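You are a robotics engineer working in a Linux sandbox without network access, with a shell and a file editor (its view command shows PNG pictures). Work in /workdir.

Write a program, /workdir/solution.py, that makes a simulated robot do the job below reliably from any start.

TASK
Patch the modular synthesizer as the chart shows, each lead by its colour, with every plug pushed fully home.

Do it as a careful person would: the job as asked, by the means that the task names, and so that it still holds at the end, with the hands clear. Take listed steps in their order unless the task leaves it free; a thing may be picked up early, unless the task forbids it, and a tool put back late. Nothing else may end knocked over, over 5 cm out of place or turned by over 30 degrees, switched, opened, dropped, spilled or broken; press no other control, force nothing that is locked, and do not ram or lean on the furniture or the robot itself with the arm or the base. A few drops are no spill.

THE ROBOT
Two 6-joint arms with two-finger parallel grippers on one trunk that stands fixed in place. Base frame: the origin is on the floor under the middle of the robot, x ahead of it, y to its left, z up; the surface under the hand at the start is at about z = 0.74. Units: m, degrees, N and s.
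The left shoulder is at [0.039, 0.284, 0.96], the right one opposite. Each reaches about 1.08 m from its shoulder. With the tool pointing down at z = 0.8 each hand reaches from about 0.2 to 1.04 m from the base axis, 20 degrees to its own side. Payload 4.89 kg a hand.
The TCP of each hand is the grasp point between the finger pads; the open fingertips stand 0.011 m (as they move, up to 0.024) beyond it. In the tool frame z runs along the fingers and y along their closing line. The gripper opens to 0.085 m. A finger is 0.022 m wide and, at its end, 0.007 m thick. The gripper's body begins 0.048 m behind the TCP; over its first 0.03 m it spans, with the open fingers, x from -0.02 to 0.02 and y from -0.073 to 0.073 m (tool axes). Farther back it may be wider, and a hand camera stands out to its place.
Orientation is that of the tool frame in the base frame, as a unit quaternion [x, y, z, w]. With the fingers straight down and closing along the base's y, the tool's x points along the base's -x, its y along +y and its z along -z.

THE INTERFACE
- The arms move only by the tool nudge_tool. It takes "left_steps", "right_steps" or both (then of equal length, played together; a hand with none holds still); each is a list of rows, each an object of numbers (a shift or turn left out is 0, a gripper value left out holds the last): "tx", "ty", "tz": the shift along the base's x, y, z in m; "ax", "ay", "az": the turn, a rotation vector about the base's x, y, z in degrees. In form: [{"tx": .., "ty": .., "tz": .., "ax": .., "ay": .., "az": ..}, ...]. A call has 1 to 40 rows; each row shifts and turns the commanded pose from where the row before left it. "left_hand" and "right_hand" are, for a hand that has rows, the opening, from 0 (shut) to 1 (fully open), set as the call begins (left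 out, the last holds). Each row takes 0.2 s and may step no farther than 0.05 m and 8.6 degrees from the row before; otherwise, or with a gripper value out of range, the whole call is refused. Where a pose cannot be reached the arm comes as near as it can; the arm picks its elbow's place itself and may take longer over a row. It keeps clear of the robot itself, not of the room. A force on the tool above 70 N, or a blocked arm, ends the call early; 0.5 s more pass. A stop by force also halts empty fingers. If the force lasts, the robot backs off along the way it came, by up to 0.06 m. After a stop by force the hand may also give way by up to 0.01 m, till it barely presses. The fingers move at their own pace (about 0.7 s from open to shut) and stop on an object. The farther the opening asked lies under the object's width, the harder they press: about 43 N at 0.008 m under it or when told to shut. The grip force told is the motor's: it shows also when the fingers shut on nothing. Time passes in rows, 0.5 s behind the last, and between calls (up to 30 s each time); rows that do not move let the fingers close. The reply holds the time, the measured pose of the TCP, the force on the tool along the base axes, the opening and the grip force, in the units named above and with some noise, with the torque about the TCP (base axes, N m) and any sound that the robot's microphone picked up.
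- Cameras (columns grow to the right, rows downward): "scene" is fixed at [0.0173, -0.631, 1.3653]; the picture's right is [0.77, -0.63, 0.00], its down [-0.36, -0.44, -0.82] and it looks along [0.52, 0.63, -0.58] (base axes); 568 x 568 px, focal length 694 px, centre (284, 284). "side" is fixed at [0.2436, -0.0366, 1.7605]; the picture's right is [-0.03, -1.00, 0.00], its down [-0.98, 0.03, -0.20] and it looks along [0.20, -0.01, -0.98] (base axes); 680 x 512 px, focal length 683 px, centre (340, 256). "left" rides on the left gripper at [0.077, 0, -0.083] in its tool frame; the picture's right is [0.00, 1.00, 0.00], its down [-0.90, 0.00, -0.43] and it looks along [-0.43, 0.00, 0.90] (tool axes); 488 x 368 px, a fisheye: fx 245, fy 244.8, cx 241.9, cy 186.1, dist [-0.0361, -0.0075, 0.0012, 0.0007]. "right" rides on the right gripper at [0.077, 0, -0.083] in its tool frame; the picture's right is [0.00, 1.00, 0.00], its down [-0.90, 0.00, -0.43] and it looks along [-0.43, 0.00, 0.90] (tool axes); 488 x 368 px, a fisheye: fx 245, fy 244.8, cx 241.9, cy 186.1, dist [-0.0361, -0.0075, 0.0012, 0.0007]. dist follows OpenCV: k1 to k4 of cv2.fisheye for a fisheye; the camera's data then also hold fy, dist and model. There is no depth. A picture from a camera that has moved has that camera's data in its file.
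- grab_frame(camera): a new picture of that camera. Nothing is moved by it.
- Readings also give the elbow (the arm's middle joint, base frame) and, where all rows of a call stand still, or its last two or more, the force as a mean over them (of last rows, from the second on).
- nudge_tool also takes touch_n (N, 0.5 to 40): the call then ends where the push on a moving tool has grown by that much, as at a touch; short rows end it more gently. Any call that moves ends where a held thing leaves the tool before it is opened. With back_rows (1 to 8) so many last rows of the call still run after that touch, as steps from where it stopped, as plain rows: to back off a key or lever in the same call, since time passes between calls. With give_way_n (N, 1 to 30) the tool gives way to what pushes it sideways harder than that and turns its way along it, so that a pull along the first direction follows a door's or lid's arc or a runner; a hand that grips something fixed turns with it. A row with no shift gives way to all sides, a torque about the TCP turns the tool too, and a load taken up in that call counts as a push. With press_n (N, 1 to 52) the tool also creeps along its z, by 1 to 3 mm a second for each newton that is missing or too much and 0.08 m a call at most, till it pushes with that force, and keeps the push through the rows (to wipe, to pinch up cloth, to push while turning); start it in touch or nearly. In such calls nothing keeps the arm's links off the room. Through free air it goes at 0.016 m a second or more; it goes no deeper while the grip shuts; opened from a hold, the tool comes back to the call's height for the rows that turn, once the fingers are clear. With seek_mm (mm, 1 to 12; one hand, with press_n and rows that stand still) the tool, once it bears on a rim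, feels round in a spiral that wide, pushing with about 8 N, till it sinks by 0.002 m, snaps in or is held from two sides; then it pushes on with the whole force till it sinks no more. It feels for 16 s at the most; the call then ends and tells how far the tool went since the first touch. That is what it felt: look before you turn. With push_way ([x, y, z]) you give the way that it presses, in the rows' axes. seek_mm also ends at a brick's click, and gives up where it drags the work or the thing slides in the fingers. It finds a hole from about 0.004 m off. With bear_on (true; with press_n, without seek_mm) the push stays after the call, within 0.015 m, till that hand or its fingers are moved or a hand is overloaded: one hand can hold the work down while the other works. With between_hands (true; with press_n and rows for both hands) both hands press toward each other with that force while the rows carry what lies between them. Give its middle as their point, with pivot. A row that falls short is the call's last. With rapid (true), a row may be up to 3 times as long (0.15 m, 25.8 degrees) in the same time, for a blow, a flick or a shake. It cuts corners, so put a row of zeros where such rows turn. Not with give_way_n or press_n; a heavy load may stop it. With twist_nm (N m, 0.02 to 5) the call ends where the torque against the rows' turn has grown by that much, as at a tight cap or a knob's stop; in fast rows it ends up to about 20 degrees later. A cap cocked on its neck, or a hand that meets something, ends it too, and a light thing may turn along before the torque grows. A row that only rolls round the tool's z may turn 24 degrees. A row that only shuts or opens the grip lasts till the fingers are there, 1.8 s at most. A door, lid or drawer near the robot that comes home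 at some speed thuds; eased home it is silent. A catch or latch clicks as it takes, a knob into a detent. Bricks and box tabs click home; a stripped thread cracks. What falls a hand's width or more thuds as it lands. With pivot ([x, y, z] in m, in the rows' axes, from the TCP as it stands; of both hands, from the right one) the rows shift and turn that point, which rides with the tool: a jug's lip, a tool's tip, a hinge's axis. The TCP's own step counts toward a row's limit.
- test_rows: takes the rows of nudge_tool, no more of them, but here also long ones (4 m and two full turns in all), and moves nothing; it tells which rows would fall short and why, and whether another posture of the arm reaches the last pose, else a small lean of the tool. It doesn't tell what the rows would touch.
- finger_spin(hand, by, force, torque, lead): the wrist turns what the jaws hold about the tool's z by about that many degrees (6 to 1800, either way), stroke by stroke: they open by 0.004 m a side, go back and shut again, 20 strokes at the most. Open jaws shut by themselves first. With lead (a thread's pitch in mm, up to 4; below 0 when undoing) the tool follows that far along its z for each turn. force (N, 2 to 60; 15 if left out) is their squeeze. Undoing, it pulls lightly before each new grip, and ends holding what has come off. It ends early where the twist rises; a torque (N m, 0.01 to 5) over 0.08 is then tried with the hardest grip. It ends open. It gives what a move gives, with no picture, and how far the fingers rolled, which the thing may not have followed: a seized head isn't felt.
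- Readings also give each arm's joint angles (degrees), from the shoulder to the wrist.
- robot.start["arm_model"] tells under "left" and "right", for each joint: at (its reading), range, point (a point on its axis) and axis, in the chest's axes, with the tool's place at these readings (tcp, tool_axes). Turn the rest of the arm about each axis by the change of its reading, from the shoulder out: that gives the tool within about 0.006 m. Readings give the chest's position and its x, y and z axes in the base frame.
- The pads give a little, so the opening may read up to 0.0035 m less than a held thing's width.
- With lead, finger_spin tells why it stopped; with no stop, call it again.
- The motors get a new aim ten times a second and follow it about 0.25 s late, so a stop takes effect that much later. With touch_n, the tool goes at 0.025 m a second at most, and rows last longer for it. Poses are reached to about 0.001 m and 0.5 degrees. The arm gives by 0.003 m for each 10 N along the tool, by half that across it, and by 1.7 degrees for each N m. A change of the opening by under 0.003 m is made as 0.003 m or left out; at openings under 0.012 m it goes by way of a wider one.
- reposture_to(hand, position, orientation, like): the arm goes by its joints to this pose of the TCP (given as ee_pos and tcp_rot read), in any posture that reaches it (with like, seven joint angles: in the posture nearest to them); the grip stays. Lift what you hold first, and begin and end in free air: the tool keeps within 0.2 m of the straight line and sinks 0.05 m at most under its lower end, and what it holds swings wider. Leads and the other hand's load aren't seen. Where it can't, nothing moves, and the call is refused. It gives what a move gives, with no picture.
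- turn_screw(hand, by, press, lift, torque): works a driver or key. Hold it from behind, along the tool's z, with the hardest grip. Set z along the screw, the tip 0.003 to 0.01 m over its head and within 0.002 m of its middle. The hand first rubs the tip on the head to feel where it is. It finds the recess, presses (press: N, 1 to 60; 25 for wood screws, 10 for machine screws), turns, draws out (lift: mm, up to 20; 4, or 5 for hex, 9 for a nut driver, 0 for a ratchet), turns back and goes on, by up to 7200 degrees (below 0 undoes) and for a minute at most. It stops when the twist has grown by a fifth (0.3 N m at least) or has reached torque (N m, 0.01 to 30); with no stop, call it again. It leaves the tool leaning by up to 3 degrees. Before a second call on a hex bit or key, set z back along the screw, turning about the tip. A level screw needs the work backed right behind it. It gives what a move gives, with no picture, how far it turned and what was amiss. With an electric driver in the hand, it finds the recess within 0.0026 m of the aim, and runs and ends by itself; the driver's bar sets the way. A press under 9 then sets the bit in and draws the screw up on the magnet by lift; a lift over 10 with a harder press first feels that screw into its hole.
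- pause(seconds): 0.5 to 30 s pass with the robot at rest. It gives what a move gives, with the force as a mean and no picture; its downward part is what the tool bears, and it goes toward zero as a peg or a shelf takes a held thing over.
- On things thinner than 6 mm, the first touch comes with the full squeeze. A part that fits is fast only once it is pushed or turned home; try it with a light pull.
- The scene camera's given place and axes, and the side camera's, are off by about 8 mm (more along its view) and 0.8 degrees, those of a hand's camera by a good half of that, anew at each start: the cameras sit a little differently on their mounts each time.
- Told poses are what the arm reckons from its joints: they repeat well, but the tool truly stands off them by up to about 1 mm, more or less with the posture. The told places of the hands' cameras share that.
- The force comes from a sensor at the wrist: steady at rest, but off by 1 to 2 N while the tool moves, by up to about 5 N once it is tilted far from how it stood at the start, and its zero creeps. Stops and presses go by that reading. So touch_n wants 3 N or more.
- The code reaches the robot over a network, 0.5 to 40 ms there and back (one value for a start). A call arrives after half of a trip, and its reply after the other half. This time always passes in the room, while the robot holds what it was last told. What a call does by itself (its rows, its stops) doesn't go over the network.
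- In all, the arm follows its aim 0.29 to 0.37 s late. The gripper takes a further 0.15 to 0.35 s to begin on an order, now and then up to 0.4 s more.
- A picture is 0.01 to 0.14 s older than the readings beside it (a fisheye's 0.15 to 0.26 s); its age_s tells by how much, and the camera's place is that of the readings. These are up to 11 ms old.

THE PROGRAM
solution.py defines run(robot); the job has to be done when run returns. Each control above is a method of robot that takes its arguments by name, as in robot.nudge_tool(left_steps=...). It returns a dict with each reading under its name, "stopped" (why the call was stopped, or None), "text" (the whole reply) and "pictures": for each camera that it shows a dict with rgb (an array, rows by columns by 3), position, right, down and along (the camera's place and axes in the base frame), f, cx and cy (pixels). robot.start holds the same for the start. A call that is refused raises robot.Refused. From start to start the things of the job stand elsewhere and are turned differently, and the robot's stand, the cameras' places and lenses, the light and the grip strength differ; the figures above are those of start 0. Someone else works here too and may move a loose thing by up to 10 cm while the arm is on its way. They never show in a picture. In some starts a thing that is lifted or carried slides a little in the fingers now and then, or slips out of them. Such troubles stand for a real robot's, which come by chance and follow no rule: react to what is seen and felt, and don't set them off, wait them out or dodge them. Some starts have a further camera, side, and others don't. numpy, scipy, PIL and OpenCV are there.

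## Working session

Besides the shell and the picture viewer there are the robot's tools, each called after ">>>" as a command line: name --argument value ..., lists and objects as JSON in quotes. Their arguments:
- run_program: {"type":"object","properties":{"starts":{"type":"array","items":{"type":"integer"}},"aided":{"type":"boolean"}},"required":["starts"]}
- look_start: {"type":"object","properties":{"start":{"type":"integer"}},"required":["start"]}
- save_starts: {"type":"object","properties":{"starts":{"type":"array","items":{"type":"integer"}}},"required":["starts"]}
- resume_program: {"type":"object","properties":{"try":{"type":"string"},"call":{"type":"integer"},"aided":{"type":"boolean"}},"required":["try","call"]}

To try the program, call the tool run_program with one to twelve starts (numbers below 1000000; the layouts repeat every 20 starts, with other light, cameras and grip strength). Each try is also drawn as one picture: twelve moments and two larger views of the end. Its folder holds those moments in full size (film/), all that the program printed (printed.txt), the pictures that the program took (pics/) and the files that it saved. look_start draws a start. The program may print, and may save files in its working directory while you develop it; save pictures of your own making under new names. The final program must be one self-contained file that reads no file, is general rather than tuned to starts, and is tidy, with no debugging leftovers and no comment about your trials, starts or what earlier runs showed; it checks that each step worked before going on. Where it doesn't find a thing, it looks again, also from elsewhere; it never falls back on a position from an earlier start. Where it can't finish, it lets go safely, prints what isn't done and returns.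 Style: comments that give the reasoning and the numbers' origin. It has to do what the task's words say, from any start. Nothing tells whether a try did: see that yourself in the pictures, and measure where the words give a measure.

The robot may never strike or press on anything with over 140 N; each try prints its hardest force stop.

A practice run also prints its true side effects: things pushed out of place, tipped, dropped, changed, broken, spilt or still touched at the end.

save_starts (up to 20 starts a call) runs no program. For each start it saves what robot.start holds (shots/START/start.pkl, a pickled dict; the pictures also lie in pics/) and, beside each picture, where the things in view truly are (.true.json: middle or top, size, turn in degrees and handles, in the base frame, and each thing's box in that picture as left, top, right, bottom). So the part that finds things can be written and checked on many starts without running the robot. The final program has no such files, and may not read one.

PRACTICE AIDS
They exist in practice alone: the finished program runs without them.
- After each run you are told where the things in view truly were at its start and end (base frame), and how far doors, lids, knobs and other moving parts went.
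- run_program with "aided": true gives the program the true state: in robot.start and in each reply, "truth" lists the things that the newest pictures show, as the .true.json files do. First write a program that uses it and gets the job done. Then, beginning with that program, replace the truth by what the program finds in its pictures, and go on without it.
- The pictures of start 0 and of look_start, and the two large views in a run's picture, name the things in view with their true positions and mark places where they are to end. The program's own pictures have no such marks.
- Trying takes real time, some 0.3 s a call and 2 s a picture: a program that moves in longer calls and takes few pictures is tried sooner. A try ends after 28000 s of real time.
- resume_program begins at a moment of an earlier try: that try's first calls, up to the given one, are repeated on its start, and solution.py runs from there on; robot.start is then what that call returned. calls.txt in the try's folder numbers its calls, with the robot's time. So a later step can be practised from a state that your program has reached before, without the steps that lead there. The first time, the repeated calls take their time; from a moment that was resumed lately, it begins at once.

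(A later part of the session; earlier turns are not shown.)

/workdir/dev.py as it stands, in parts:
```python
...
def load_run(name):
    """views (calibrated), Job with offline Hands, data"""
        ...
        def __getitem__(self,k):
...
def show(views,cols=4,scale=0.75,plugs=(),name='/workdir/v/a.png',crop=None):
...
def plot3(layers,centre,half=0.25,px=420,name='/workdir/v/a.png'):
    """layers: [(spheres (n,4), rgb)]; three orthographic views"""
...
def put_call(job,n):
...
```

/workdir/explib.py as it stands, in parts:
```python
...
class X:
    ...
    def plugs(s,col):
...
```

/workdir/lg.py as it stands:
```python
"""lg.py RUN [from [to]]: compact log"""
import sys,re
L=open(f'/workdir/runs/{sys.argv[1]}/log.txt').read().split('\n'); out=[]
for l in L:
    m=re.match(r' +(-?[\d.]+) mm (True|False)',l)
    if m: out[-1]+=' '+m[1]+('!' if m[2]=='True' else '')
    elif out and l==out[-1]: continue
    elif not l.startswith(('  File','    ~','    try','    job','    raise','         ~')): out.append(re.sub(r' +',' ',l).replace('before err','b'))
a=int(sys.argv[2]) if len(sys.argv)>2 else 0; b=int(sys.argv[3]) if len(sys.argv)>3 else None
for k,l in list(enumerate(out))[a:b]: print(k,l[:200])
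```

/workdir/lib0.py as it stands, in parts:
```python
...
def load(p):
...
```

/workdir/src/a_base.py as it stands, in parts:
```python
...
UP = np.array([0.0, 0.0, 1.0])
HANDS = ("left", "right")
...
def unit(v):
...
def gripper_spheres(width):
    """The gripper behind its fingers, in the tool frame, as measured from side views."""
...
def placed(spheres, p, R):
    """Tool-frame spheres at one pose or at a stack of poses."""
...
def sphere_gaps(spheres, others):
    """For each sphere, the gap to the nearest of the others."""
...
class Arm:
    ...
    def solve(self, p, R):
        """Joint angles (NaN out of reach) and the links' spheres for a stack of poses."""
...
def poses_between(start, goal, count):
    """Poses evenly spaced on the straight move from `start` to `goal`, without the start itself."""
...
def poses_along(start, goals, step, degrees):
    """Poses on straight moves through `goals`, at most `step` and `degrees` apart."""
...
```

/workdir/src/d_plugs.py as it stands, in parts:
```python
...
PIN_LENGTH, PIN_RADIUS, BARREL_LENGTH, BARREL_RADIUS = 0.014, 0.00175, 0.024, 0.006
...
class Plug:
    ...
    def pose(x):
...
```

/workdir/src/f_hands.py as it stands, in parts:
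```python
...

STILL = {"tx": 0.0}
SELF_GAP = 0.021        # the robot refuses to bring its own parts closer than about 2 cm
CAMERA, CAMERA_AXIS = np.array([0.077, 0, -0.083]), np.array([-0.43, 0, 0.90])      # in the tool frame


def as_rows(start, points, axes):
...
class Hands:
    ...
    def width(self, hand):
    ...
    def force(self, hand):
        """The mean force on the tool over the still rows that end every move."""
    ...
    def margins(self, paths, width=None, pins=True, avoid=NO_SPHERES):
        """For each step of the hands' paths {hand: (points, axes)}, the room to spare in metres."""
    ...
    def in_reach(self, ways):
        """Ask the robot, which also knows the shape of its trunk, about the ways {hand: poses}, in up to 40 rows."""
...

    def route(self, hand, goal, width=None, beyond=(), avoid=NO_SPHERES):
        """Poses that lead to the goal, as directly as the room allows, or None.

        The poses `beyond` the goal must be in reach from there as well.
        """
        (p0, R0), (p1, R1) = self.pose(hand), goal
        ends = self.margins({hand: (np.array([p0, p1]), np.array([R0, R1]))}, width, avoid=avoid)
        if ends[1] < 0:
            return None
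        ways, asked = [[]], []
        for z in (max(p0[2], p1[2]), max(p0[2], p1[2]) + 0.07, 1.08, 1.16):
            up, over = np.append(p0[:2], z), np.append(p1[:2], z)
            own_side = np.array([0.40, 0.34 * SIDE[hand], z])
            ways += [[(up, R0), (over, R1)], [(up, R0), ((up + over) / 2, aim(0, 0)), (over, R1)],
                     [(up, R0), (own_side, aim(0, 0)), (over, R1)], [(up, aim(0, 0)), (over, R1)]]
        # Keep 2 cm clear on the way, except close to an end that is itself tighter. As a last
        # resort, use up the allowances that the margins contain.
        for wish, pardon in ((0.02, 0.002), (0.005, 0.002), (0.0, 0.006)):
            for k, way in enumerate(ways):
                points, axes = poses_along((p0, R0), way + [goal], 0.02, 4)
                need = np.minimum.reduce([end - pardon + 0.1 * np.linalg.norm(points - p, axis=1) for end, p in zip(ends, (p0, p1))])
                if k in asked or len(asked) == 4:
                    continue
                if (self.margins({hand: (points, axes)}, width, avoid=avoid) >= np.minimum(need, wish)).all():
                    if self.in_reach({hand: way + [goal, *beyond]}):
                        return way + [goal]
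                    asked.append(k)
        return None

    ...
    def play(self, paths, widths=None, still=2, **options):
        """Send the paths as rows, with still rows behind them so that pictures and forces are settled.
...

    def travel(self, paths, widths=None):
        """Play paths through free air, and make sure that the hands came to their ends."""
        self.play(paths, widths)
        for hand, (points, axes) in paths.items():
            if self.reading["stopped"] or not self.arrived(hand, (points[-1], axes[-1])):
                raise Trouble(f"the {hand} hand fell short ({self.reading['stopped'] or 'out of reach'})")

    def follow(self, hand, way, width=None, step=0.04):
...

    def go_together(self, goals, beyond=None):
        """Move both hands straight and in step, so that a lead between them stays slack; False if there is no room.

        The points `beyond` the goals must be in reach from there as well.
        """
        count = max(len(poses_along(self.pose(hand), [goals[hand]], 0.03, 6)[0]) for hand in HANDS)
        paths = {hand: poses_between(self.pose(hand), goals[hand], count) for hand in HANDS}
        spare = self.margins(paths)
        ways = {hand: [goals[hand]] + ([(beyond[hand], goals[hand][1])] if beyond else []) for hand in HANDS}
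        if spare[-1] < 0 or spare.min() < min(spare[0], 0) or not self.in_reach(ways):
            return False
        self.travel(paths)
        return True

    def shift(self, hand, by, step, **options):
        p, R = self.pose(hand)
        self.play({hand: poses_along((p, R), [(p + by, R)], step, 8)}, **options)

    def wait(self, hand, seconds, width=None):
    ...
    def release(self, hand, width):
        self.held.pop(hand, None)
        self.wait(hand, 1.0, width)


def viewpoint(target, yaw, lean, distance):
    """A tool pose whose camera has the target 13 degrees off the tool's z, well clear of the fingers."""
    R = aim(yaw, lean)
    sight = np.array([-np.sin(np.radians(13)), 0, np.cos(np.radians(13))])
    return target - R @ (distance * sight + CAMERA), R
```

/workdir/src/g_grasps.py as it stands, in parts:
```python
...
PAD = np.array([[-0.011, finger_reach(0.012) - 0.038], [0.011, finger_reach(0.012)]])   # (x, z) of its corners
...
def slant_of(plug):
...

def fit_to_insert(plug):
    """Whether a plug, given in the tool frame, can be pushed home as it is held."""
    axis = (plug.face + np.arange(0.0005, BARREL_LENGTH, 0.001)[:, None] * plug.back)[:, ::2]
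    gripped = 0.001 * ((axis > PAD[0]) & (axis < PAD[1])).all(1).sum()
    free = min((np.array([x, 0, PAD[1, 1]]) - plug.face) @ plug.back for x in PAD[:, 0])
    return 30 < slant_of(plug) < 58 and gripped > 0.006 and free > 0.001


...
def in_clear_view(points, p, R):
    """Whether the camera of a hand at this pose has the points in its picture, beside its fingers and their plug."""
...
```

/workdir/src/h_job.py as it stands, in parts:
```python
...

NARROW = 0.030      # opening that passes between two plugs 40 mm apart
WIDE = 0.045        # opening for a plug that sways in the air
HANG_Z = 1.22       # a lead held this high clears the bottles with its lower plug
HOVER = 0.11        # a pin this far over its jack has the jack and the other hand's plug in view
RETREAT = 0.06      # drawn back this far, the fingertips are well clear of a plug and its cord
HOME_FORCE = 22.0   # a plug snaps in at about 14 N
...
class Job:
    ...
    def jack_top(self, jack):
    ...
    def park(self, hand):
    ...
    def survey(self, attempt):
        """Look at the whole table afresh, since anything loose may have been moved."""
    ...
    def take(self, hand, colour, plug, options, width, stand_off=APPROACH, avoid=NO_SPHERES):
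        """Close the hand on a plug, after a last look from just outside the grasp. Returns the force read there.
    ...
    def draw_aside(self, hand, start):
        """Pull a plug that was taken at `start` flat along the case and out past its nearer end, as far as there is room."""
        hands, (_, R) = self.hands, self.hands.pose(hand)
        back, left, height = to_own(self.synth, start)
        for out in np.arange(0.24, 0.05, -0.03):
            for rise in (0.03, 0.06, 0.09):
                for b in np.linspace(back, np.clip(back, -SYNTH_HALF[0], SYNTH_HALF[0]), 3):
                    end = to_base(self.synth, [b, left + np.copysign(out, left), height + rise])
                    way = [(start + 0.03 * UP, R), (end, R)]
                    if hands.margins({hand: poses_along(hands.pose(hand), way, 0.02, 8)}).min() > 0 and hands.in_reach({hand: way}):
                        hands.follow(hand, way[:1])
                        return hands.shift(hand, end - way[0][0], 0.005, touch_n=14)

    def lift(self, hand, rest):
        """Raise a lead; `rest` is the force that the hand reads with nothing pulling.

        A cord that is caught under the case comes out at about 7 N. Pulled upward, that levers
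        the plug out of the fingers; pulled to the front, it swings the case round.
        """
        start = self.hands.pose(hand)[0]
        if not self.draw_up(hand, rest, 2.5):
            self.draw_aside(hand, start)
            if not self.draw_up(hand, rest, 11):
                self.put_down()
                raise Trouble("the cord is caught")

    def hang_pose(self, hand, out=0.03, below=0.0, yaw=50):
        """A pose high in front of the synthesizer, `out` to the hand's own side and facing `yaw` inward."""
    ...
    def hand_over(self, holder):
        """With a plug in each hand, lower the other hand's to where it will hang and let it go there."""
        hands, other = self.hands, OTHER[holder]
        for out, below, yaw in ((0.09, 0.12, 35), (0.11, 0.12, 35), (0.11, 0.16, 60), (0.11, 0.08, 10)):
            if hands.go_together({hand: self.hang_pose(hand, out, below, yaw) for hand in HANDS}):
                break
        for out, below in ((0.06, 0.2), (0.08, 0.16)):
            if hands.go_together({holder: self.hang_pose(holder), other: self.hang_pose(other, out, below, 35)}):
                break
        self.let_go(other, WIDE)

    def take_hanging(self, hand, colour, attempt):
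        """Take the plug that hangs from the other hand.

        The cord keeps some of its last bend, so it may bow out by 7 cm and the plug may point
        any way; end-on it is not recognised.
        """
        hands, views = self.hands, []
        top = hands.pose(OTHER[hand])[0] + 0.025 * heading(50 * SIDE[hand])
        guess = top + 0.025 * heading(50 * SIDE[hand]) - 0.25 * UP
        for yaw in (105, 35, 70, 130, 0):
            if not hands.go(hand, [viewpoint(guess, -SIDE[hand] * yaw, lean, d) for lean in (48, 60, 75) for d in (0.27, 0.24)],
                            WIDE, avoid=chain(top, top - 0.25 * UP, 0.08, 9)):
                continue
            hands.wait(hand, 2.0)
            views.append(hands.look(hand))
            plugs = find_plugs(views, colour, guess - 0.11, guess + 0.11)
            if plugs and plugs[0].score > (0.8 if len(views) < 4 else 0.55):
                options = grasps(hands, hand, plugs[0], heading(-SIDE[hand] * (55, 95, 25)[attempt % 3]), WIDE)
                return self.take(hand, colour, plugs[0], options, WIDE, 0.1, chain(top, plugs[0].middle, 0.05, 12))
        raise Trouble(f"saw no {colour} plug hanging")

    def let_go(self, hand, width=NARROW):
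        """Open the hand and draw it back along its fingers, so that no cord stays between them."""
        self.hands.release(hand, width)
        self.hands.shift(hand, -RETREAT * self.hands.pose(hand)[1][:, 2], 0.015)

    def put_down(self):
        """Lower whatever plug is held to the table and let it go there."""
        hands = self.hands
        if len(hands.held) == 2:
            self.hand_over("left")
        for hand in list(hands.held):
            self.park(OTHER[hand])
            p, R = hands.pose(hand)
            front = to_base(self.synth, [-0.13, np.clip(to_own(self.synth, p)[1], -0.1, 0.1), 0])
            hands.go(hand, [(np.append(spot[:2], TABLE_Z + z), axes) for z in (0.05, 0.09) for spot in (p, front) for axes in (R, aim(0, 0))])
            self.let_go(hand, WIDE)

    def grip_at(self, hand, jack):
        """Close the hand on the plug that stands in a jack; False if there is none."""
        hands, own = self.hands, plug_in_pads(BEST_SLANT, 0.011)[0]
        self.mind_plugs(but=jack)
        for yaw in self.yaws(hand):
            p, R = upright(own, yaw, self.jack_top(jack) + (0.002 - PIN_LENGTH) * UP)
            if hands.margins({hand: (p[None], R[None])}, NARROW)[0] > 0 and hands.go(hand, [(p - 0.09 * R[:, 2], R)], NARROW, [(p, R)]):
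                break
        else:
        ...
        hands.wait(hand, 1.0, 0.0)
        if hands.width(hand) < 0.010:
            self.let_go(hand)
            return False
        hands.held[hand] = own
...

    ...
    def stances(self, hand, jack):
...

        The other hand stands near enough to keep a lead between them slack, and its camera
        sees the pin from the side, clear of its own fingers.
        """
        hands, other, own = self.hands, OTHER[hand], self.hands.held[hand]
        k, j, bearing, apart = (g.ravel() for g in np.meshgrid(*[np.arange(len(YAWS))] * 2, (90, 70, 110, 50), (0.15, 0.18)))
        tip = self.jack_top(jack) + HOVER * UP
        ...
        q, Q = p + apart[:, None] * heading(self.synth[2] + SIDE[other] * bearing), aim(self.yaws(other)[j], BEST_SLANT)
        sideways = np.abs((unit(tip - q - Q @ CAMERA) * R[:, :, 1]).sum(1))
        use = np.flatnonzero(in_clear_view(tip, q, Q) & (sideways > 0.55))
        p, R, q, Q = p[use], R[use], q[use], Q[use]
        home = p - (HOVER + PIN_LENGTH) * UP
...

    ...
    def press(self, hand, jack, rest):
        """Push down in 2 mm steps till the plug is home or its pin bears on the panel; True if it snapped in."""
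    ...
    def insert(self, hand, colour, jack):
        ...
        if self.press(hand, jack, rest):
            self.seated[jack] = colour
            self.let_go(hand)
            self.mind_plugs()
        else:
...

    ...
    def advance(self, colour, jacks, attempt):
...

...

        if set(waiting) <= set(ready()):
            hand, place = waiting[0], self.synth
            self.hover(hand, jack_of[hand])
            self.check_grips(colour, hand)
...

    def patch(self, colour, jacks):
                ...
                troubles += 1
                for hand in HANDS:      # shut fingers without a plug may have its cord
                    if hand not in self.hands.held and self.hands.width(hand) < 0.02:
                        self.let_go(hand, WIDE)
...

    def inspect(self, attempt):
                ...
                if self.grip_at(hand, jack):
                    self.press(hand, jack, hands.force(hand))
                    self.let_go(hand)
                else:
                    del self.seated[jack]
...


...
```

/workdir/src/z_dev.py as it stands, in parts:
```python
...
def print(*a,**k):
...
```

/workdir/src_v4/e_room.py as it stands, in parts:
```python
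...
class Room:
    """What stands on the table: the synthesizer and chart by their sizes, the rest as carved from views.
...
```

View /workdir/runs/035_start18/film.png

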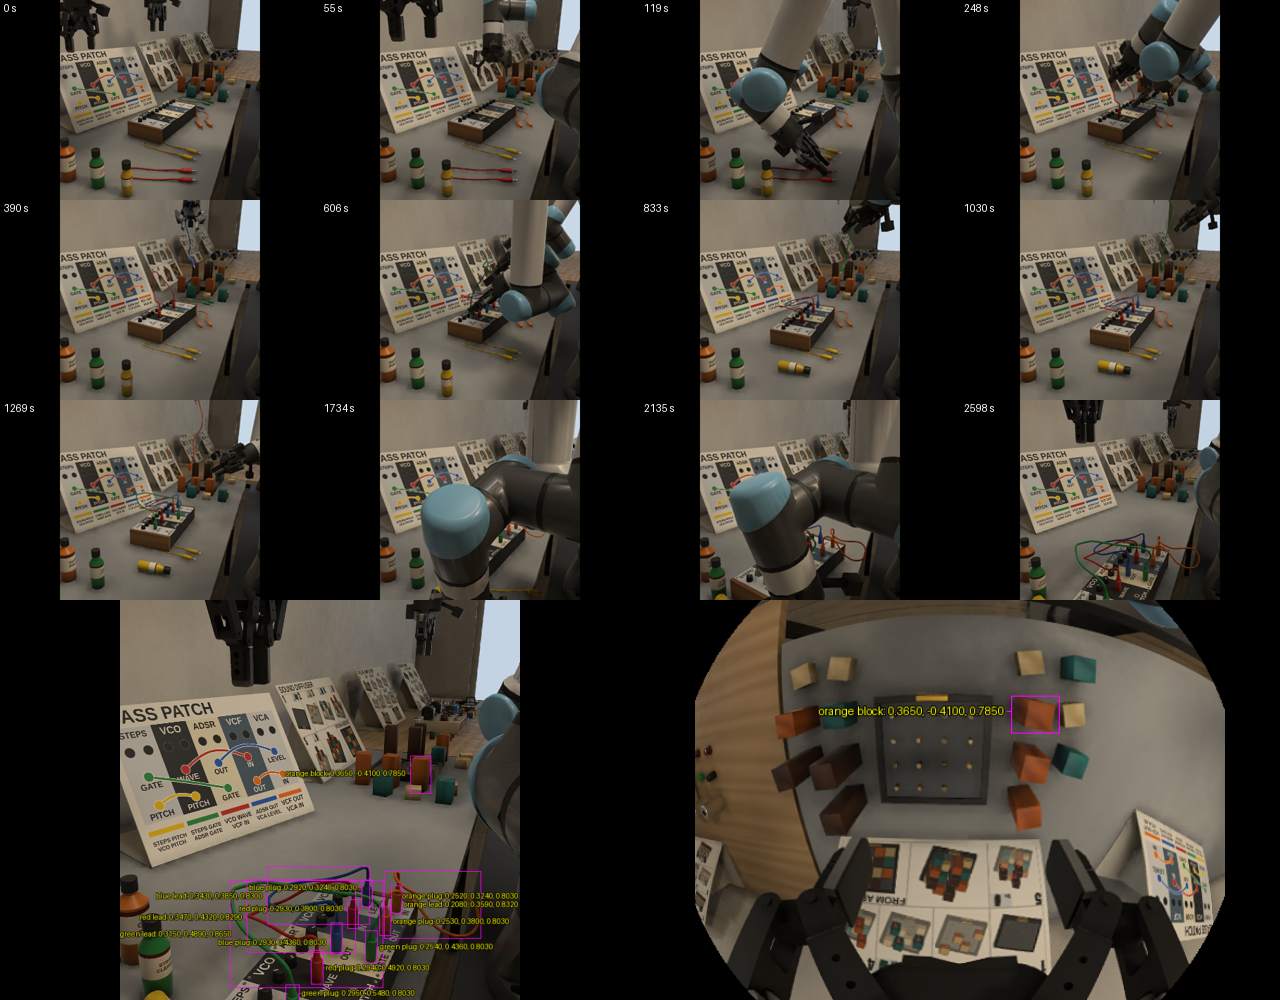

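```bash
cd /workdir && python3 lg.py 035_start18 18 27 | cut -c1-130; python3 tr.py 035_start18 left 405 436 | cut -c1-150 | awk '$2>0'; echo R; python3 tr.py 035_start18 right 400 436 | cut -c1-150| awk '$2>0'; echo; echo 12; python3 tr.py 035_start12 left 325 356 | cut -c1-150| awk '$2>0';echo R;  python3 tr.py 035_start12 right 346 356 | cut -c1-150| awk '$2>0'
```

```text
18  insert c306 right (4, 'rear') yaw 12 14.1!
19  take c355 v66 green right [ 0.332 -0.232 0.746] 0.99 err [1.3 0. 0. ] tilt 90/90 cost 0.14 slant 53 skew 20
20  up c381 [ 0.36 -0.23 1.16] [-0.2 0.1 -0.2]
21  take c393 v69 green left [0.404 0.013 0.933] 0.82 err [-1.1 0.3 2.2] tilt 10/5 cost -1.10 slant 45 skew 0
22  held v70 l [12.9 -0. 30.6] slant 51 lat 0 s 0.57 err [0.3 0.4 0.2] tilt 6/4
23  insert c403 left (0, 'rear') yaw 2 13.6!
24  held v72 r [13.4 0.2 34.2] slant 55 lat -1 s 0.57 err [-1.1 -0.1 -0.1] tilt 2/1
25  [call 426 stopped: row 5 (right hand): the held thing left the tool]
26  [call 426 ['heard: thud']]
405 5 {} d [ -0.1   0.3 -11.4] pos [0.4358 0.1773 0.839 ] F [0.9, -1.0, 0.1] w 0.012  
406 6 {} d [ 0.  0. -7.] pos [0.4352 0.1777 0.8324] F [-1.4, 0.2, 2.0] w 0.012  
407 5 {} d [ 0.  0. -2.] pos [0.4353 0.1779 0.8318] F [-1.6, -0.2, 4.1] w 0.012  
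408 5 {} d [ 0.  0. -2.] pos [0.4352 0.178  0.8288] F [-2.1, -1.8, 2.2] w 0.012  
409 5 {} d [ 0.  0. -2.] pos [0.435  0.178  0.8278] F [-2.1, -1.4, 5.1] w 0.012  
410 5 {} d [ 0.  0. -2.] pos [0.435  0.1779 0.827 ] F [-2.0, -1.4, 8.4] w 0.012  
411 5 {} d [ 0.  0. -2.] pos [0.4351 0.1779 0.8262] F [-1.9, -1.4, 10.5] w 0.012  
412 5 {} d [ 0.  0. -2.] pos [0.4351 0.1777 0.822 ] F [-1.6, -1.2, 6.3] w 0.012  ['heard: snap']
413 5 {} d [ 0.  0. -2.] pos [0.435  0.1777 0.8216] F [-2.0, -1.0, 10.0] w 0.012  
414 5 {} d [ 0.  0. -2.] pos [0.4351 0.1779 0.8214] F [-1.4, -1.0, 16.9] w 0.012  
415 5 {} d [ 0.  0. -2.] pos [0.4352 0.1779 0.8213] F [-1.6, -0.8, 19.2] w 0.012  
416 5 {} d [ 0.  0. -2.] pos [0.4353 0.1778 0.8208] F [-1.3, -0.4, 22.6] w 0.012  
417 5 {} d [0.  0.  5.4] pos [0.4355 0.1777 0.8209] F [1.0, -0.1, 11.4] w 0.012  
418 4 {} d [0.  0.  2.3] pos [0.4357 0.1776 0.8212] F [0.7, -0.3, 3.0] w 0.012  
419 6 {'left_hand': 0.35} d [0. 0. 0.] pos [0.4357 0.1777 0.8201] F [0.3, 0.0, -0.4] w 0.0304  
420 7 {} d [-46.3  -1.5  38.1] pos [0.3898 0.1765 0.8578] F [1.0, -0.4, -0.5] w 0.0304  
422 8 {} d [56.6 24.4 84.9] pos [0.4462 0.2001 0.9427] F [-2.1, -2.8, -1.0] w 0.0304  
426 11 {} d [-46.2 319.9 157.3] pos [0.4254 0.3417 1.0128] F [-0.3, -0.5, 0.5] w 0.0304 row 5 (right hand): the held thing left the tool; ['heard: thu
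433 12 {'left_hand': 0.35} d [ -51.6 -166.2 -126.7] pos [0.3733 0.1758 0.8865] F [0.5, -0.4, 0.0] w 0.0304  
434 20 {'touch_n': 8} d [ 63.6   1.9 -63.6] pos [0.4337 0.1771 0.8263] F [0.6, 0.0, 1.0] w 0.0304 row 19 (left hand): the force on the tool changed 
435 6 {'left_hand': 0.0} d [0. 0. 0.] pos [0.4333 0.1764 0.8263] F [-0.2, -3.7, 1.2] w 0.0016  
436 6 {'left_hand': 0.35} d [0. 0. 0.] pos [0.4338 0.1775 0.8263] F [0.3, -0.1, 0.3] w 0.0297  
R
401 17 {} d [  66.6   58.  -276.5] pos [0.4161 0.0288 0.9441] F [-0.1, -1.2, 1.6] w 0.012  
422 8 {} d [-40.8  40.   -1.5] pos [0.3757 0.0689 0.9427] F [-0.7, -1.9, 0.8] w 0.012  
428 6 {'right_hand': 0.53} d [0. 0. 0.] pos [0.3758 0.0686 0.9428] F [-0.4, -1.6, 0.8] w 0.0449  
429 7 {} d [-47.   -9.8  36. ] pos [0.3288 0.0585 0.9783] F [-0.3, -1.3, 0.7] w 0.0449  
431 17 {} d [  71.2 -578.5  121.7] pos [ 0.3996 -0.5201  1.1008] F [0.2, -0.1, 0.2] w 0.0449  

12
325 5 {} d [ 0.  0. -2.] pos [ 0.5156 -0.0523  0.82  ] F [-1.8, 4.6, 24.5] w 0.012  
326 5 {} d [0.  0.  5.4] pos [ 0.5158 -0.0524  0.8201] F [1.2, 2.3, 10.9] w 0.012  
327 3 {} d [0.  0.  1.8] pos [ 0.5159 -0.0524  0.8202] F [1.4, 1.7, 8.9] w 0.012  
328 6 {'left_hand': 0.35} d [0. 0. 0.] pos [ 0.5158 -0.0523  0.8202] F [1.1, 1.4, 1.9] w 0.0296  
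329 6 {} d [-41.6  14.3  40.8] pos [ 0.4746 -0.0383  0.858 ] F [1.0, 1.5, 1.3] w 0.0296  
331 6 {} d [40.3 17.6 86.3] pos [ 0.5147 -0.0201  0.945 ] F [0.5, 1.1, 1.0] w 0.0296  
352 19 {'left_hand': 1.0} d [-94.7 620.4 135.1] pos [0.4205 0.5997 1.0801] F [-0.8, -0.4, 0.4] w 0.0848  ['heard: pop']
R
346 5 {} d [ 0.  0. -2.] pos [ 0.5172 -0.1704  0.82  ] F [-4.6, 0.5, 20.4] w 0.012  
347 5 {} d [0.  0.  5.3] pos [ 0.5175 -0.1703  0.8201] F [-3.7, 1.0, 9.2] w 0.012  
348 4 {} d [0.  0.  2.2] pos [ 0.5176 -0.1703  0.8202] F [-1.3, 0.5, 4.0] w 0.012  
349 6 {'right_hand': 0.35} d [0. 0. 0.] pos [ 0.5176 -0.1703  0.8202] F [-1.2, 0.7, -1.7] w 0.0296  
350 7 {} d [-46.4  -5.   37.7] pos [ 0.4716 -0.175   0.856 ] F [-1.0, 0.8, -1.7] w 0.0296  
354 22 {'right_hand': 1.0} d [ -51.7 -425.   224. ] pos [ 0.42   -0.6001  1.0802] F [0.6, 0.3, -0.4] w 0.0852  
```

```bash
cd /workdir && cat > t12.py <<'E'
exec(open('dev.py').read())
a,_=load_run('035_start18'); b,_=load_run('035_start12')
show(a[70:74]+b[56:60],4,0.8)
E
python3 t12.py
```

```text
(no output)
```

View /workdir/v/a.png

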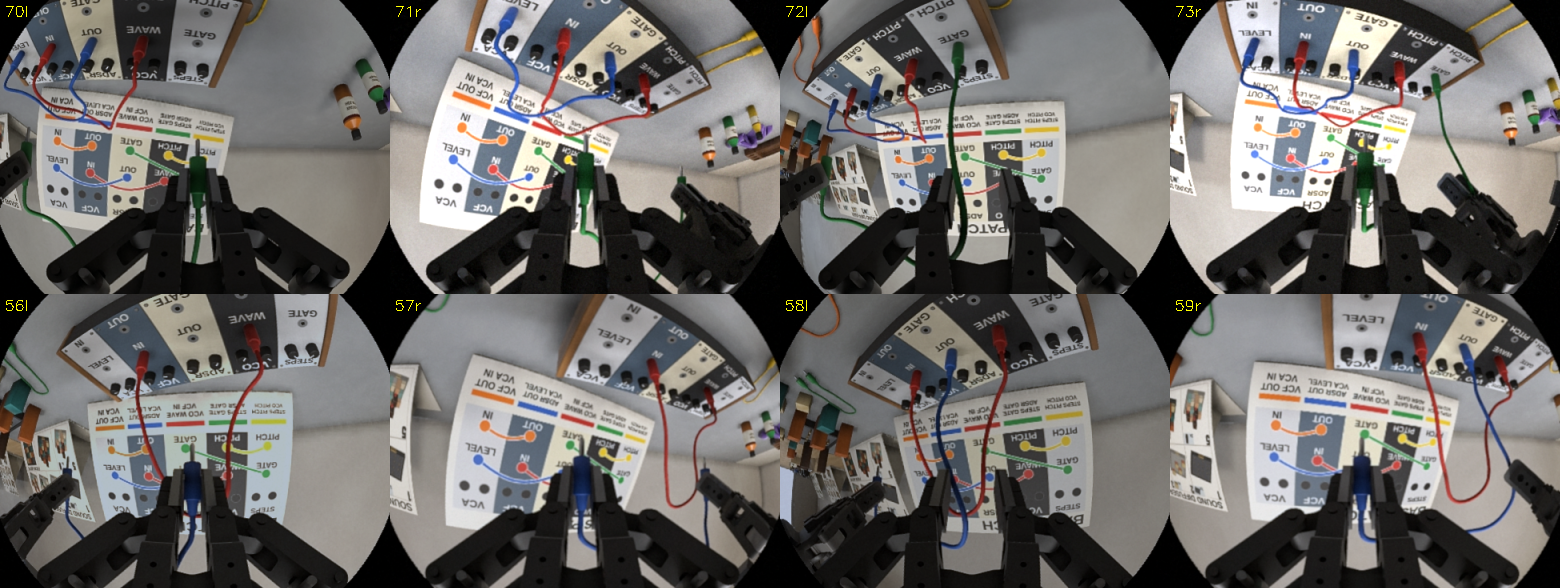

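```bash
cd /workdir && python3 - <<'E'
import pickle,numpy as np
d=pickle.load(open('/workdir/runs/035_start18/views.pkl','rb'))
for n in list(range(559,568))+list(range(578,592)):
    c=d['calls'][n]
    if c[0]=='nudge_tool': r=c[2]; print(n,{k:len(v) if 'steps' in k else v for k,v in c[1].items()},'L',r['left_ee_pos'],r['left_contact_force'],np.round(r['left_joint angles']).astype(int),'R',r['right_ee_pos'],r['right_contact_force'],[l for l in r['text'].split('\n') if l.startswith('heard')])
last=None
for k,e in enumerate(d['log']):
    for t in e['truth'] or []:
        if 'oil' in t['name'] and (t['name'],t['centre'])!=last and 'gc' in t['name']: print(k,e['call'],t['name'],t['centre']); last=(t['name'],t['centre'])
print({t['name'] for e in d['log'] for t in e['truth'] or []})
print(d['calls'][562][2]['text'][:300])
E
```

```text
559 {'left_steps': 12, 'touch_n': 8} L [0.3141, 0.0016, 0.9771] [0.2, 0.0, -0.1] [ 54   0   0 126 145 113 -23] R [0.3504, -0.0299, 1.2201] [-0.4, -0.5, 2.3] []
560 {'left_steps': 6, 'left_hand': 0.0} L [0.3141, 0.0016, 0.9771] [0.0, 0.2, 0.0] [ 54   0   0 126 145 113 -23] R [0.3503, -0.0299, 1.2201] [-0.5, -0.4, 2.6] []
562 {'left_steps': 16, 'right_steps': 16} L [0.4072, 0.225, 0.9276] [2.3, -3.5, -0.5] [ 24   0   0 152 190 114  26] R [0.4005, 0.0713, 0.9456] [-2.2, 2.1, 4.6] []
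564 {'left_steps': 3, 'right_steps': 3} L [0.4028, 0.2207, 0.9417] [6.3, -6.6, -1.4] [ 26  -3   0 152 187 115  26] R [0.4002, 0.0724, 0.9468] [-4.9, 7.2, 10.9] []
567 {'left_steps': 8} L [0.3982, 0.2201, 0.855] [1.1, 0.3, 0.6] [ 24  22   0 157 219 111  25] R [0.402, 0.0695, 0.9426] [-0.7, -0.6, 2.3] []
578 {'left_steps': 6} L [0.3998, 0.2203, 0.8275] [1.4, 1.9, 10.5] [ 25  31   0 156 226 114  26] R [0.4018, 0.0695, 0.9427] [-0.7, -0.8, 1.8] []
579 {'left_steps': 4} L [0.3997, 0.22, 0.8279] [2.8, 4.8, 7.5] [ 25  31   0 155 225 114  26] R [0.4019, 0.0696, 0.9426] [-0.7, -0.4, 2.0] []
580 {'left_steps': 8} L [0.3987, 0.2197, 0.8486] [0.9, 0.3, -0.8] [ 25  23   0 156 218 113  26] R [0.4019, 0.0696, 0.9426] [-0.6, -0.8, 2.2] []
582 {'left_steps': 6, 'right_steps': 6} L [0.4004, 0.2193, 0.9448] [4.3, -6.2, -1.8] [ 26  -5   0 151 184 116  27] R [0.397, 0.0726, 0.9505] [-4.3, 7.0, 9.6] []
584 {'left_steps': 3, 'right_steps': 3} L [0.4001, 0.2191, 0.9451] [6.9, -10.9, -5.7] [ 26  -4   0 152 185 115  27] R [0.3969, 0.0711, 0.9474] [-6.6, 11.0, 13.5] []
587 {'left_steps': 8} L [0.3947, 0.221, 0.8515] [1.1, -0.7, 0.4] [ 26  33   0 158 237 115  25] R [0.3991, 0.0672, 0.9424] [-0.7, 0.1, 1.7] []
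589 {'left_steps': 12, 'right_steps': 12} L [0.3496, 0.0904, 1.1002] [-2.1, -2.8, 0.1] [ 28 -28   0 138 155  85  -5] R [0.3498, -0.0898, 1.1001] [-0.8, -0.5, 2.2] []
{'orange lead', 'yellow lead', 'blue lead', 'green plug', 'polish bottle', 'yellow plug', 'cleaner bottle', 'blue plug', 'orange block', 'oil bottle', 'red plug', 'green lead', 'teal block', 'patch chart', 'cream block', 'purple cloth', 'orange plug', 'modular synthesizer', 'diffuser board', 'red lead'}
t: 868.6
left_ee_pos: [0.4072, 0.225, 0.9276]
left_tcp_rot: [-0.084, 0.923, 0.045, 0.373]
left_contact_force: [2.3, -3.5, -0.5]
left_mean force: [14.76, 2.46, -21.61]
left_moment: [0.51, 0.13, 0.29]
left_width: 0.0115
left_finger_force: 35.6
left_joint angles: [24.4, -0.5, 0.0, 152.1, 189.6, 114.3, 
```

```bash
cd /workdir && cat > t12.py <<'E'
exec(open('dev.py').read())
vs,job=load_run('035_start18'); H=job.hands
last=None
for k in range(0,130):
    e=list.__getitem__(vs,k)
    T=e['truth'] if isinstance(e,dict) else e.truth
    for t in T or []:
        if t['name']=='oil bottle' and t['centre']!=last: print(k,e['call'] if isinstance(e,dict) else e.call,t); last=t['centre']
job.synth=np.array([0.47,0.13,0]); H.room=Room(vs[76:82],job.synth,job.chart) if 0 else None
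put_call(job,564)
S={}
for h in HANDS:
    p,R=H.pose(h); S[h]=np.concatenate([H.arms[h].solve(p[None],R[None])[1][0],placed(gripper_spheres(0.012),p,R)])
    print(h,R.round(2))
g=sphere_gaps(S['left'],S['right']); print(g.min(),g.argmin(),sphere_gaps(S['right'],S['left']).argmin())
plot3([(S['left'],(255,0,0)),(S['right'],(0,0,255))],(0.25,0.15,1.05),0.4)
for k in (97,99,101): print(k,[(t['name'],t['centre'],t['tilt']) for t in vs[k].truth if t['name']=='green plug'])
show(vs[97:103],3,0.8,name='v/b.png')
E
python3 t12.py
```

```text
24 81 {'name': 'oil bottle', 'centre': [0.38, 0.47, 0.783], 'size': [0.026, 0.026, 0.086], 'yaw': -75.0, 'tilt': 0, 'foot_top_z': [0.74, 0.826]}
left [[-0.7  -0.17  0.69]
 [-0.11  0.99  0.13]
 [-0.71  0.02 -0.71]]
right [[-0.58 -0.57  0.58]
 [-0.4   0.82  0.41]
 [-0.71 -0.   -0.7 ]]
0.042422059056639275 48 38
97 [('green plug', [0.411, 0.08, 0.928], 2), ('green plug', [0.416, 0.223, 0.923], 5)]
99 [('green plug', [0.408, 0.079, 0.929], 1), ('green plug', [0.414, 0.222, 0.927], 6)]
101 [('green plug', [0.426, 0.144, 0.799], 88), ('green plug', [0.335, 0.148, 0.746], 90)]
```

View /workdir/v/b.png

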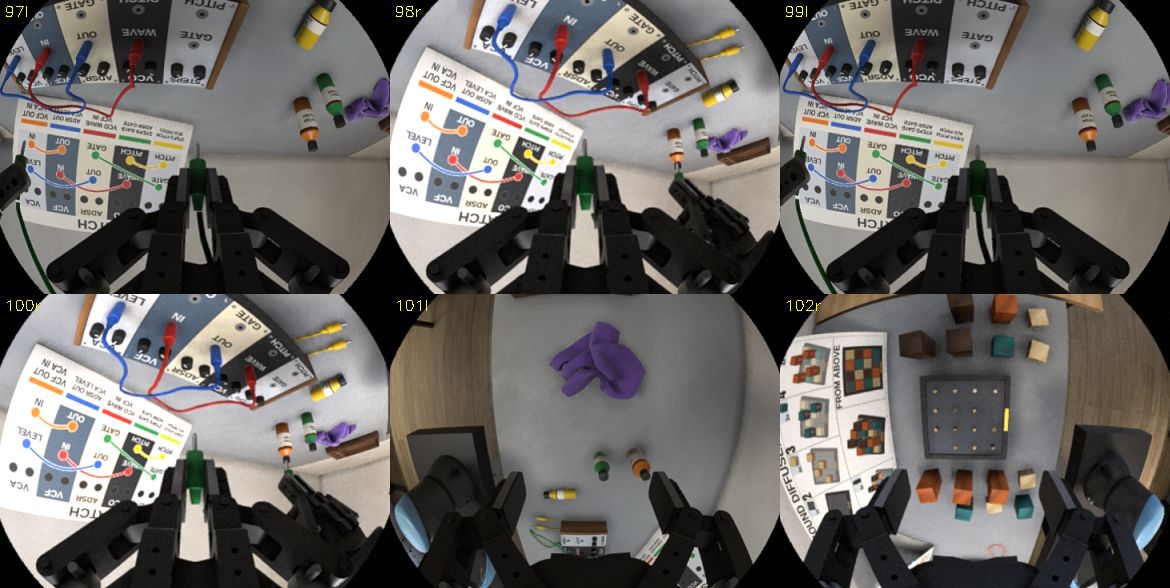

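```bash
cd /workdir && cat > t12.py <<'E'
exec(open('dev.py').read())
vs,job=load_run('035_start18'); H=job.hands
print([(k,vs[k].call) for k in range(72,98)])
show([vs[k] for k in (74,76,80,81,82,83,84,85,86,87,90,91,92,93,95,96)],4,0.7)
for n in range(420,565):
    c=job.calls[n]; h=[l for l in c[2]['text'].split('\n') if l.startswith('heard')]
    if h: print(n,h)
E
python3 t12.py
```

```text
[(72, 423), (73, 424), (74, 442), (75, 443), (76, 448), (77, 449), (78, 454), (79, 455), (80, 460), (81, 463), (82, 466), (83, 475), (84, 478), (85, 481), (86, 486), (87, 514), (88, 518), (89, 522), (90, 527), (91, 528), (92, 542), (93, 546), (94, 550), (95, 554), (96, 558), (97, 565)]
426 ['heard: thud']
490 ['heard: pop']
```

View /workdir/v/a.png

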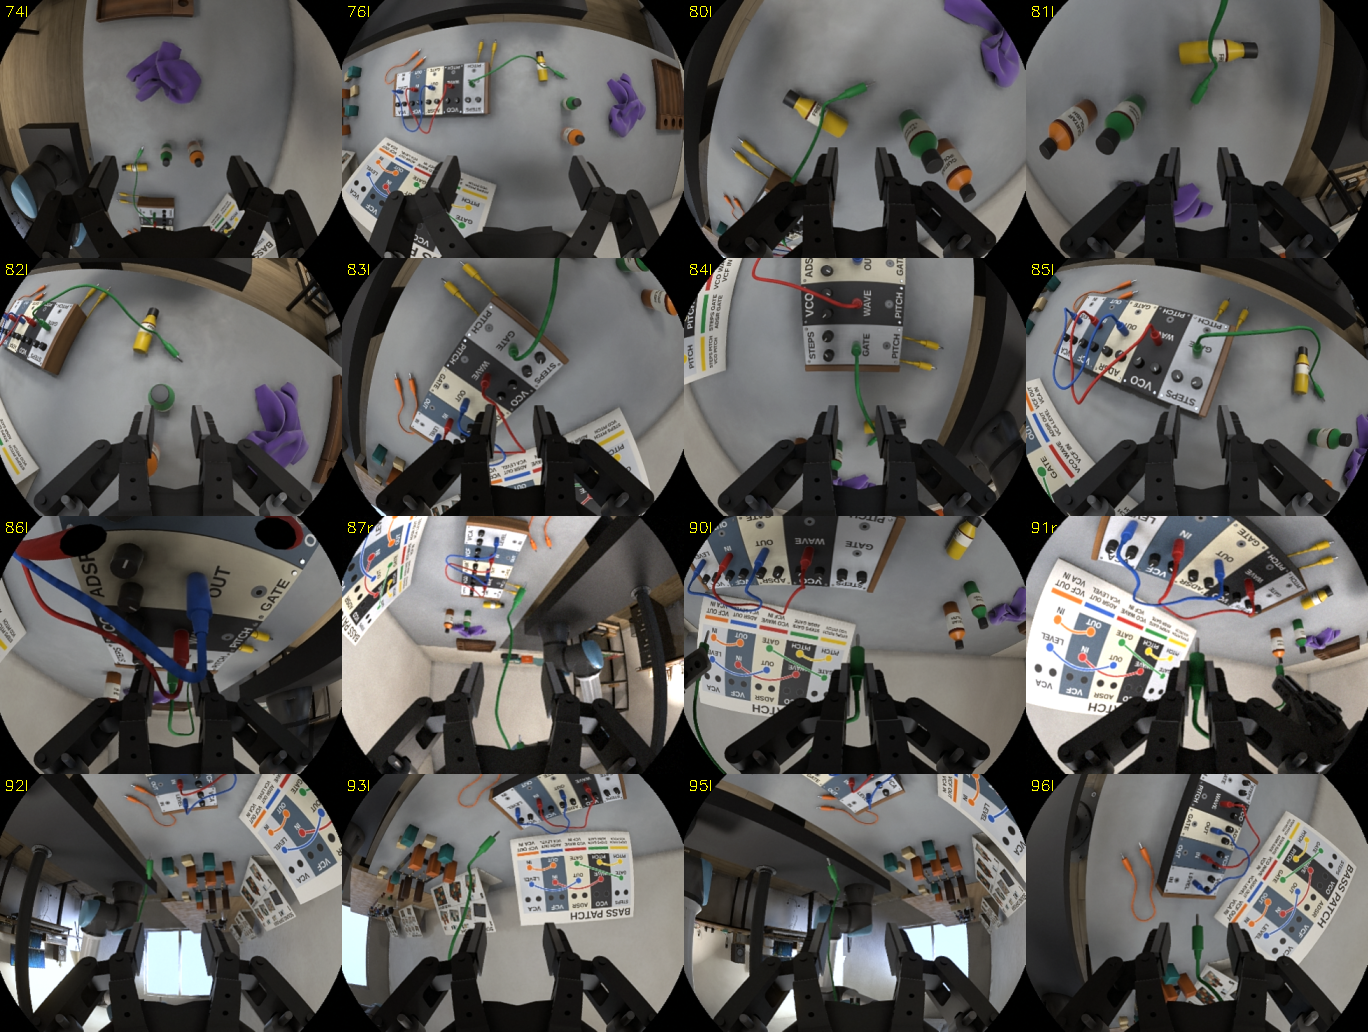

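```bash
cd /workdir
cat t10.py; python3 - <<'E'
def sub(f,a,b):
    s=open(f).read(); assert s.count(a)==1,(f,a,s.count(a)); open(f,'w').write(s.replace(a,b))
J='src/h_job.py'; H='src/f_hands.py'; G='src/g_grasps.py'
sub(G,'''def fit_to_insert(plug):
    """Whether a plug, given in the tool frame, can be pushed home as it is held."""
    axis = (plug.face + np.arange(0.0005, BARREL_LENGTH, 0.001)[:, None] * plug.back)[:, ::2]
    gripped = 0.001 * ((axis > PAD[0]) & (axis < PAD[1])).all(1).sum()
    free = min((np.array([x, 0, PAD[1, 1]]) - plug.face) @ plug.back for x in PAD[:, 0])
    return 30 < slant_of(plug) < 58 and gripped > 0.006 and free > 0.001
''','''def gripped_length(plug):
    """How much of the barrel of a plug, given in the tool frame, lies between the pads."""
    axis = (plug.face + np.arange(0.0005, BARREL_LENGTH, 0.001)[:, None] * plug.back)[:, ::2]
    return 0.001 * ((axis > PAD[0]) & (axis < PAD[1])).all(1).sum()


def fit_to_insert(plug):
    """Whether a plug, given in the tool frame, can be pushed home as it is held."""
    free = min((np.array([x, 0, PAD[1, 1]]) - plug.face) @ plug.back for x in PAD[:, 0])
    return 30 < slant_of(plug) < 58 and gripped_length(plug) > 0.006 and free > 0.001
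''')
sub(H,'''    def route(self, hand, goal,''','''    def can_follow(self, hand, way):
        return self.margins({hand: poses_along(self.pose(hand), way, 0.02, 8)}).min() > 0 and self.in_reach({hand: way})

    def route(self, hand, goal,''')
sub(J,'''if hands.margins({hand: poses_along(hands.pose(hand), way, 0.02, 8)}).min() > 0 and hands.in_reach({hand: way}):''','''if hands.can_follow(hand, way):''')
sub(H,'''    def travel(self, paths, widths=None):
        """Play paths through free air, and make sure that the hands came to their ends."""
        self.play(paths, widths)
''','''    def travel(self, paths, widths=None, **options):
        """Play paths through free air, and make sure that the hands came to their ends."""
        self.play(paths, widths, **options)
''')
s=open(H).read(); a=s.index('    def go_together'); b=s.index('    def shift(')
s=s[:a]+'''    def in_step(self, goals):
        count = max(len(poses_along(self.pose(hand), [goals[hand]], 0.03, 6)[0]) for hand in HANDS)
        return {hand: poses_between(self.pose(hand), goals[hand], count) for hand in HANDS}

    def go_together(self, goals, beyond=None):
        """Move both hands straight and in step, so that a lead between them stays slack; False if there is no room.

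        The points `beyond` the goals must be in reach from there as well. A cord that has got
        round a gripper comes taut; then the hands go back and the lower one lets go of it.
        """
        starts, paths = {hand: self.pose(hand) for hand in HANDS}, self.in_step(goals)
        spare = self.margins(paths)
        ways = {hand: [goals[hand]] + ([(beyond[hand], goals[hand][1])] if beyond else []) for hand in HANDS}
        if spare[-1] < 0 or spare.min() < min(spare[0], 0) or not self.in_reach(ways):
            return False
        try:
            self.travel(paths, touch_n=10)      # turning the hand alone shifts the reading by up to 5 N
        except Trouble:
            if self.held and self.reading["stopped"] and "left the tool" not in self.reading["stopped"]:
                self.travel(self.in_step(starts))
                self.let_go(min(self.held, key=lambda hand: starts[hand][0][2]), WIDE)
            raise
        return True

'''+s[b:]
s=s.rstrip('\n')
s=s.replace('''        self.wait(hand, 1.0, width)
''','''        self.wait(hand, 1.0, width)

    def let_go(self, hand, width=NARROW):
        """Open the hand and draw it back along its fingers, so that no cord stays between them."""
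        self.release(hand, width)
        self.shift(hand, -RETREAT * self.pose(hand)[1][:, 2], 0.015)
''')+'\n'
s=s.replace('''STILL = {"tx": 0.0}
''','''STILL = {"tx": 0.0}
NARROW = 0.030          # opening that passes between two plugs 40 mm apart
WIDE = 0.045            # opening for a plug that sways in the air
RETREAT = 0.06          # drawn back this far, the fingertips are clear of a plug and its cord
''')
open(H,'w').write(s)
s=open(J).read()
for l in ('NARROW = 0.030','WIDE = 0.045','RETREAT = 0.06'):
    a=s.index(l); s=s[:a]+s[s.index('\n',a)+1:]
a=s.index('    def let_go(self'); b=s.index('    def put_down(')
s=s[:a]+'''    def withdraw(self, hand):
        """Leave a plug that is in: back out of the cords' loops, then shut the fingers, since open ones hook a cord."""
        hands = self.hands
        hands.let_go(hand)
        p, R = hands.pose(hand)
        ways = [[(p - back * R[:, 2] + up * UP, R)] for back, up in ((0.09, 0), (0.05, 0.04), (0.02, 0.06))]
        for way in ways:
            if hands.can_follow(hand, way):
                hands.follow(hand, way, step=0.02)
                break
        hands.wait(hand, 1.0, 0.0)
        if hands.width(hand) > 0.001:       # they shut on a cord
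            hands.let_go(hand)

'''+s[b:]
s=s.replace('self.let_go(','self.hands.let_go(')
open(J,'w').write(s)
sub(J,'''            self.seated[jack] = colour
            self.hands.let_go(hand)
''','''            self.seated[jack] = colour
            self.withdraw(hand)
''')
sub(J,'''                    self.press(hand, jack, hands.force(hand))
                    self.hands.let_go(hand)
''','''                    self.press(hand, jack, hands.force(hand))
                    self.withdraw(hand)
''')
sub(J,'''        if hands.width(hand) < 0.010:
            self.hands.let_go(hand)
''','''        if hands.width(hand) < 0.010:
            self.withdraw(hand)
''')
sub(J,'''                    if hand not in self.hands.held and self.hands.width(hand) < 0.02:''','''                    if hand not in self.hands.held and 0.001 < self.hands.width(hand) < 0.02:''')
sub(J,"# shut fingers without a plug may have its cord","# fingers that lost a plug may still have its cord")
sub(J,'''        The other hand stands near enough to keep a lead between them slack, and its camera
        sees the pin from the side, clear of its own fingers.
''','''        The other hand stands near enough to keep a lead between them slack, and its camera
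        sees the pin from the side, clear of its own fingers. Once its own plug is in, it keeps
        above the loops and away from the cord that rises from that plug.
''')
sub(J,'(90, 70, 110, 50), (0.15, 0.18)))','(90, 70, 110, 50), (0.15, 0.18, 0.21)))')
sub(J,'''        sideways = np.abs((unit(tip - q - Q @ CAMERA) * R[:, :, 1]).sum(1))
        use = np.flatnonzero(in_clear_view(tip, q, Q) & (sideways > 0.55))
''','''        if other in hands.held:
            fits = apart < 0.2
        else:
            q = q + 0.04 * UP
            fits = np.linalg.norm((q - self.jack_top(list(self.seated)[-1]))[:, :2], axis=1) > 0.07
        sideways = np.abs((unit(tip - q - Q @ CAMERA) * R[:, :, 1]).sum(1))
        use = np.flatnonzero(fits & in_clear_view(tip, q, Q) & (sideways > 0.55))
''')
sub(J,'''            hand, place = waiting[0], self.synth
''','''            # The poorer grip goes first, while it can still be mended without unplugging.
            hand, place = min(waiting, key=lambda hand: gripped_length(hands.held[hand])), self.synth
''')
sub(J,'''            self.put_down()
            self.park(waiting[0])
''','''            self.put_down()
            self.survey(attempt)
            self.park(waiting[0])
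''')
sub(J,'''                return self.take(hand, colour, plugs[0], options, WIDE''','''                # The cord must rise clear of the gripper's back, or it gets round the gripper.
                rising = unit(top - plugs[0].middle)
                options.sort(key=lambda grasp: grasp[0] + 4 * max(0.7 + rising @ grasp[1][1][:, 0], 0))
                return self.take(hand, colour, plugs[0], options, WIDE''')
E
```

```text
exec(open('dev.py').read())
class Rb: start=pickle.load(open('/workdir/shots/3/start.pkl','rb'))
job=Job(Rb); H=job.hands
for h in HANDS: H.reading[h+'_width']=0.012
own=plug_in_pads(45,0.011)[0]
H.held={h:own for h in HANDS}
r=H.room=Room.__new__(Room); r.distance=np.ones(GRID_SHAPE)
import itertools
for x in (0.36,0.40,0.44,0.5,0.72):
  for y in (-0.2,-0.1,0,0.1,0.2):
    line=[]
    for yaw in (-15,20):
      job.synth=r.synth=np.array([x,y,yaw])
      for hand,jack in (('left',(0,'front')),('right',(1,'front')),('left',(3,'front')),('right',(4,'front'))):
        S=job.stances(hand,jack)
        line.append('%4d@%4s'%(len(S),'%.0f'%np.degrees(np.arctan2(-S[0][hand][1][0,1],S[0][hand][1][1,1])) if S else ''))
    print(x,'%5s'%y,*line)
```

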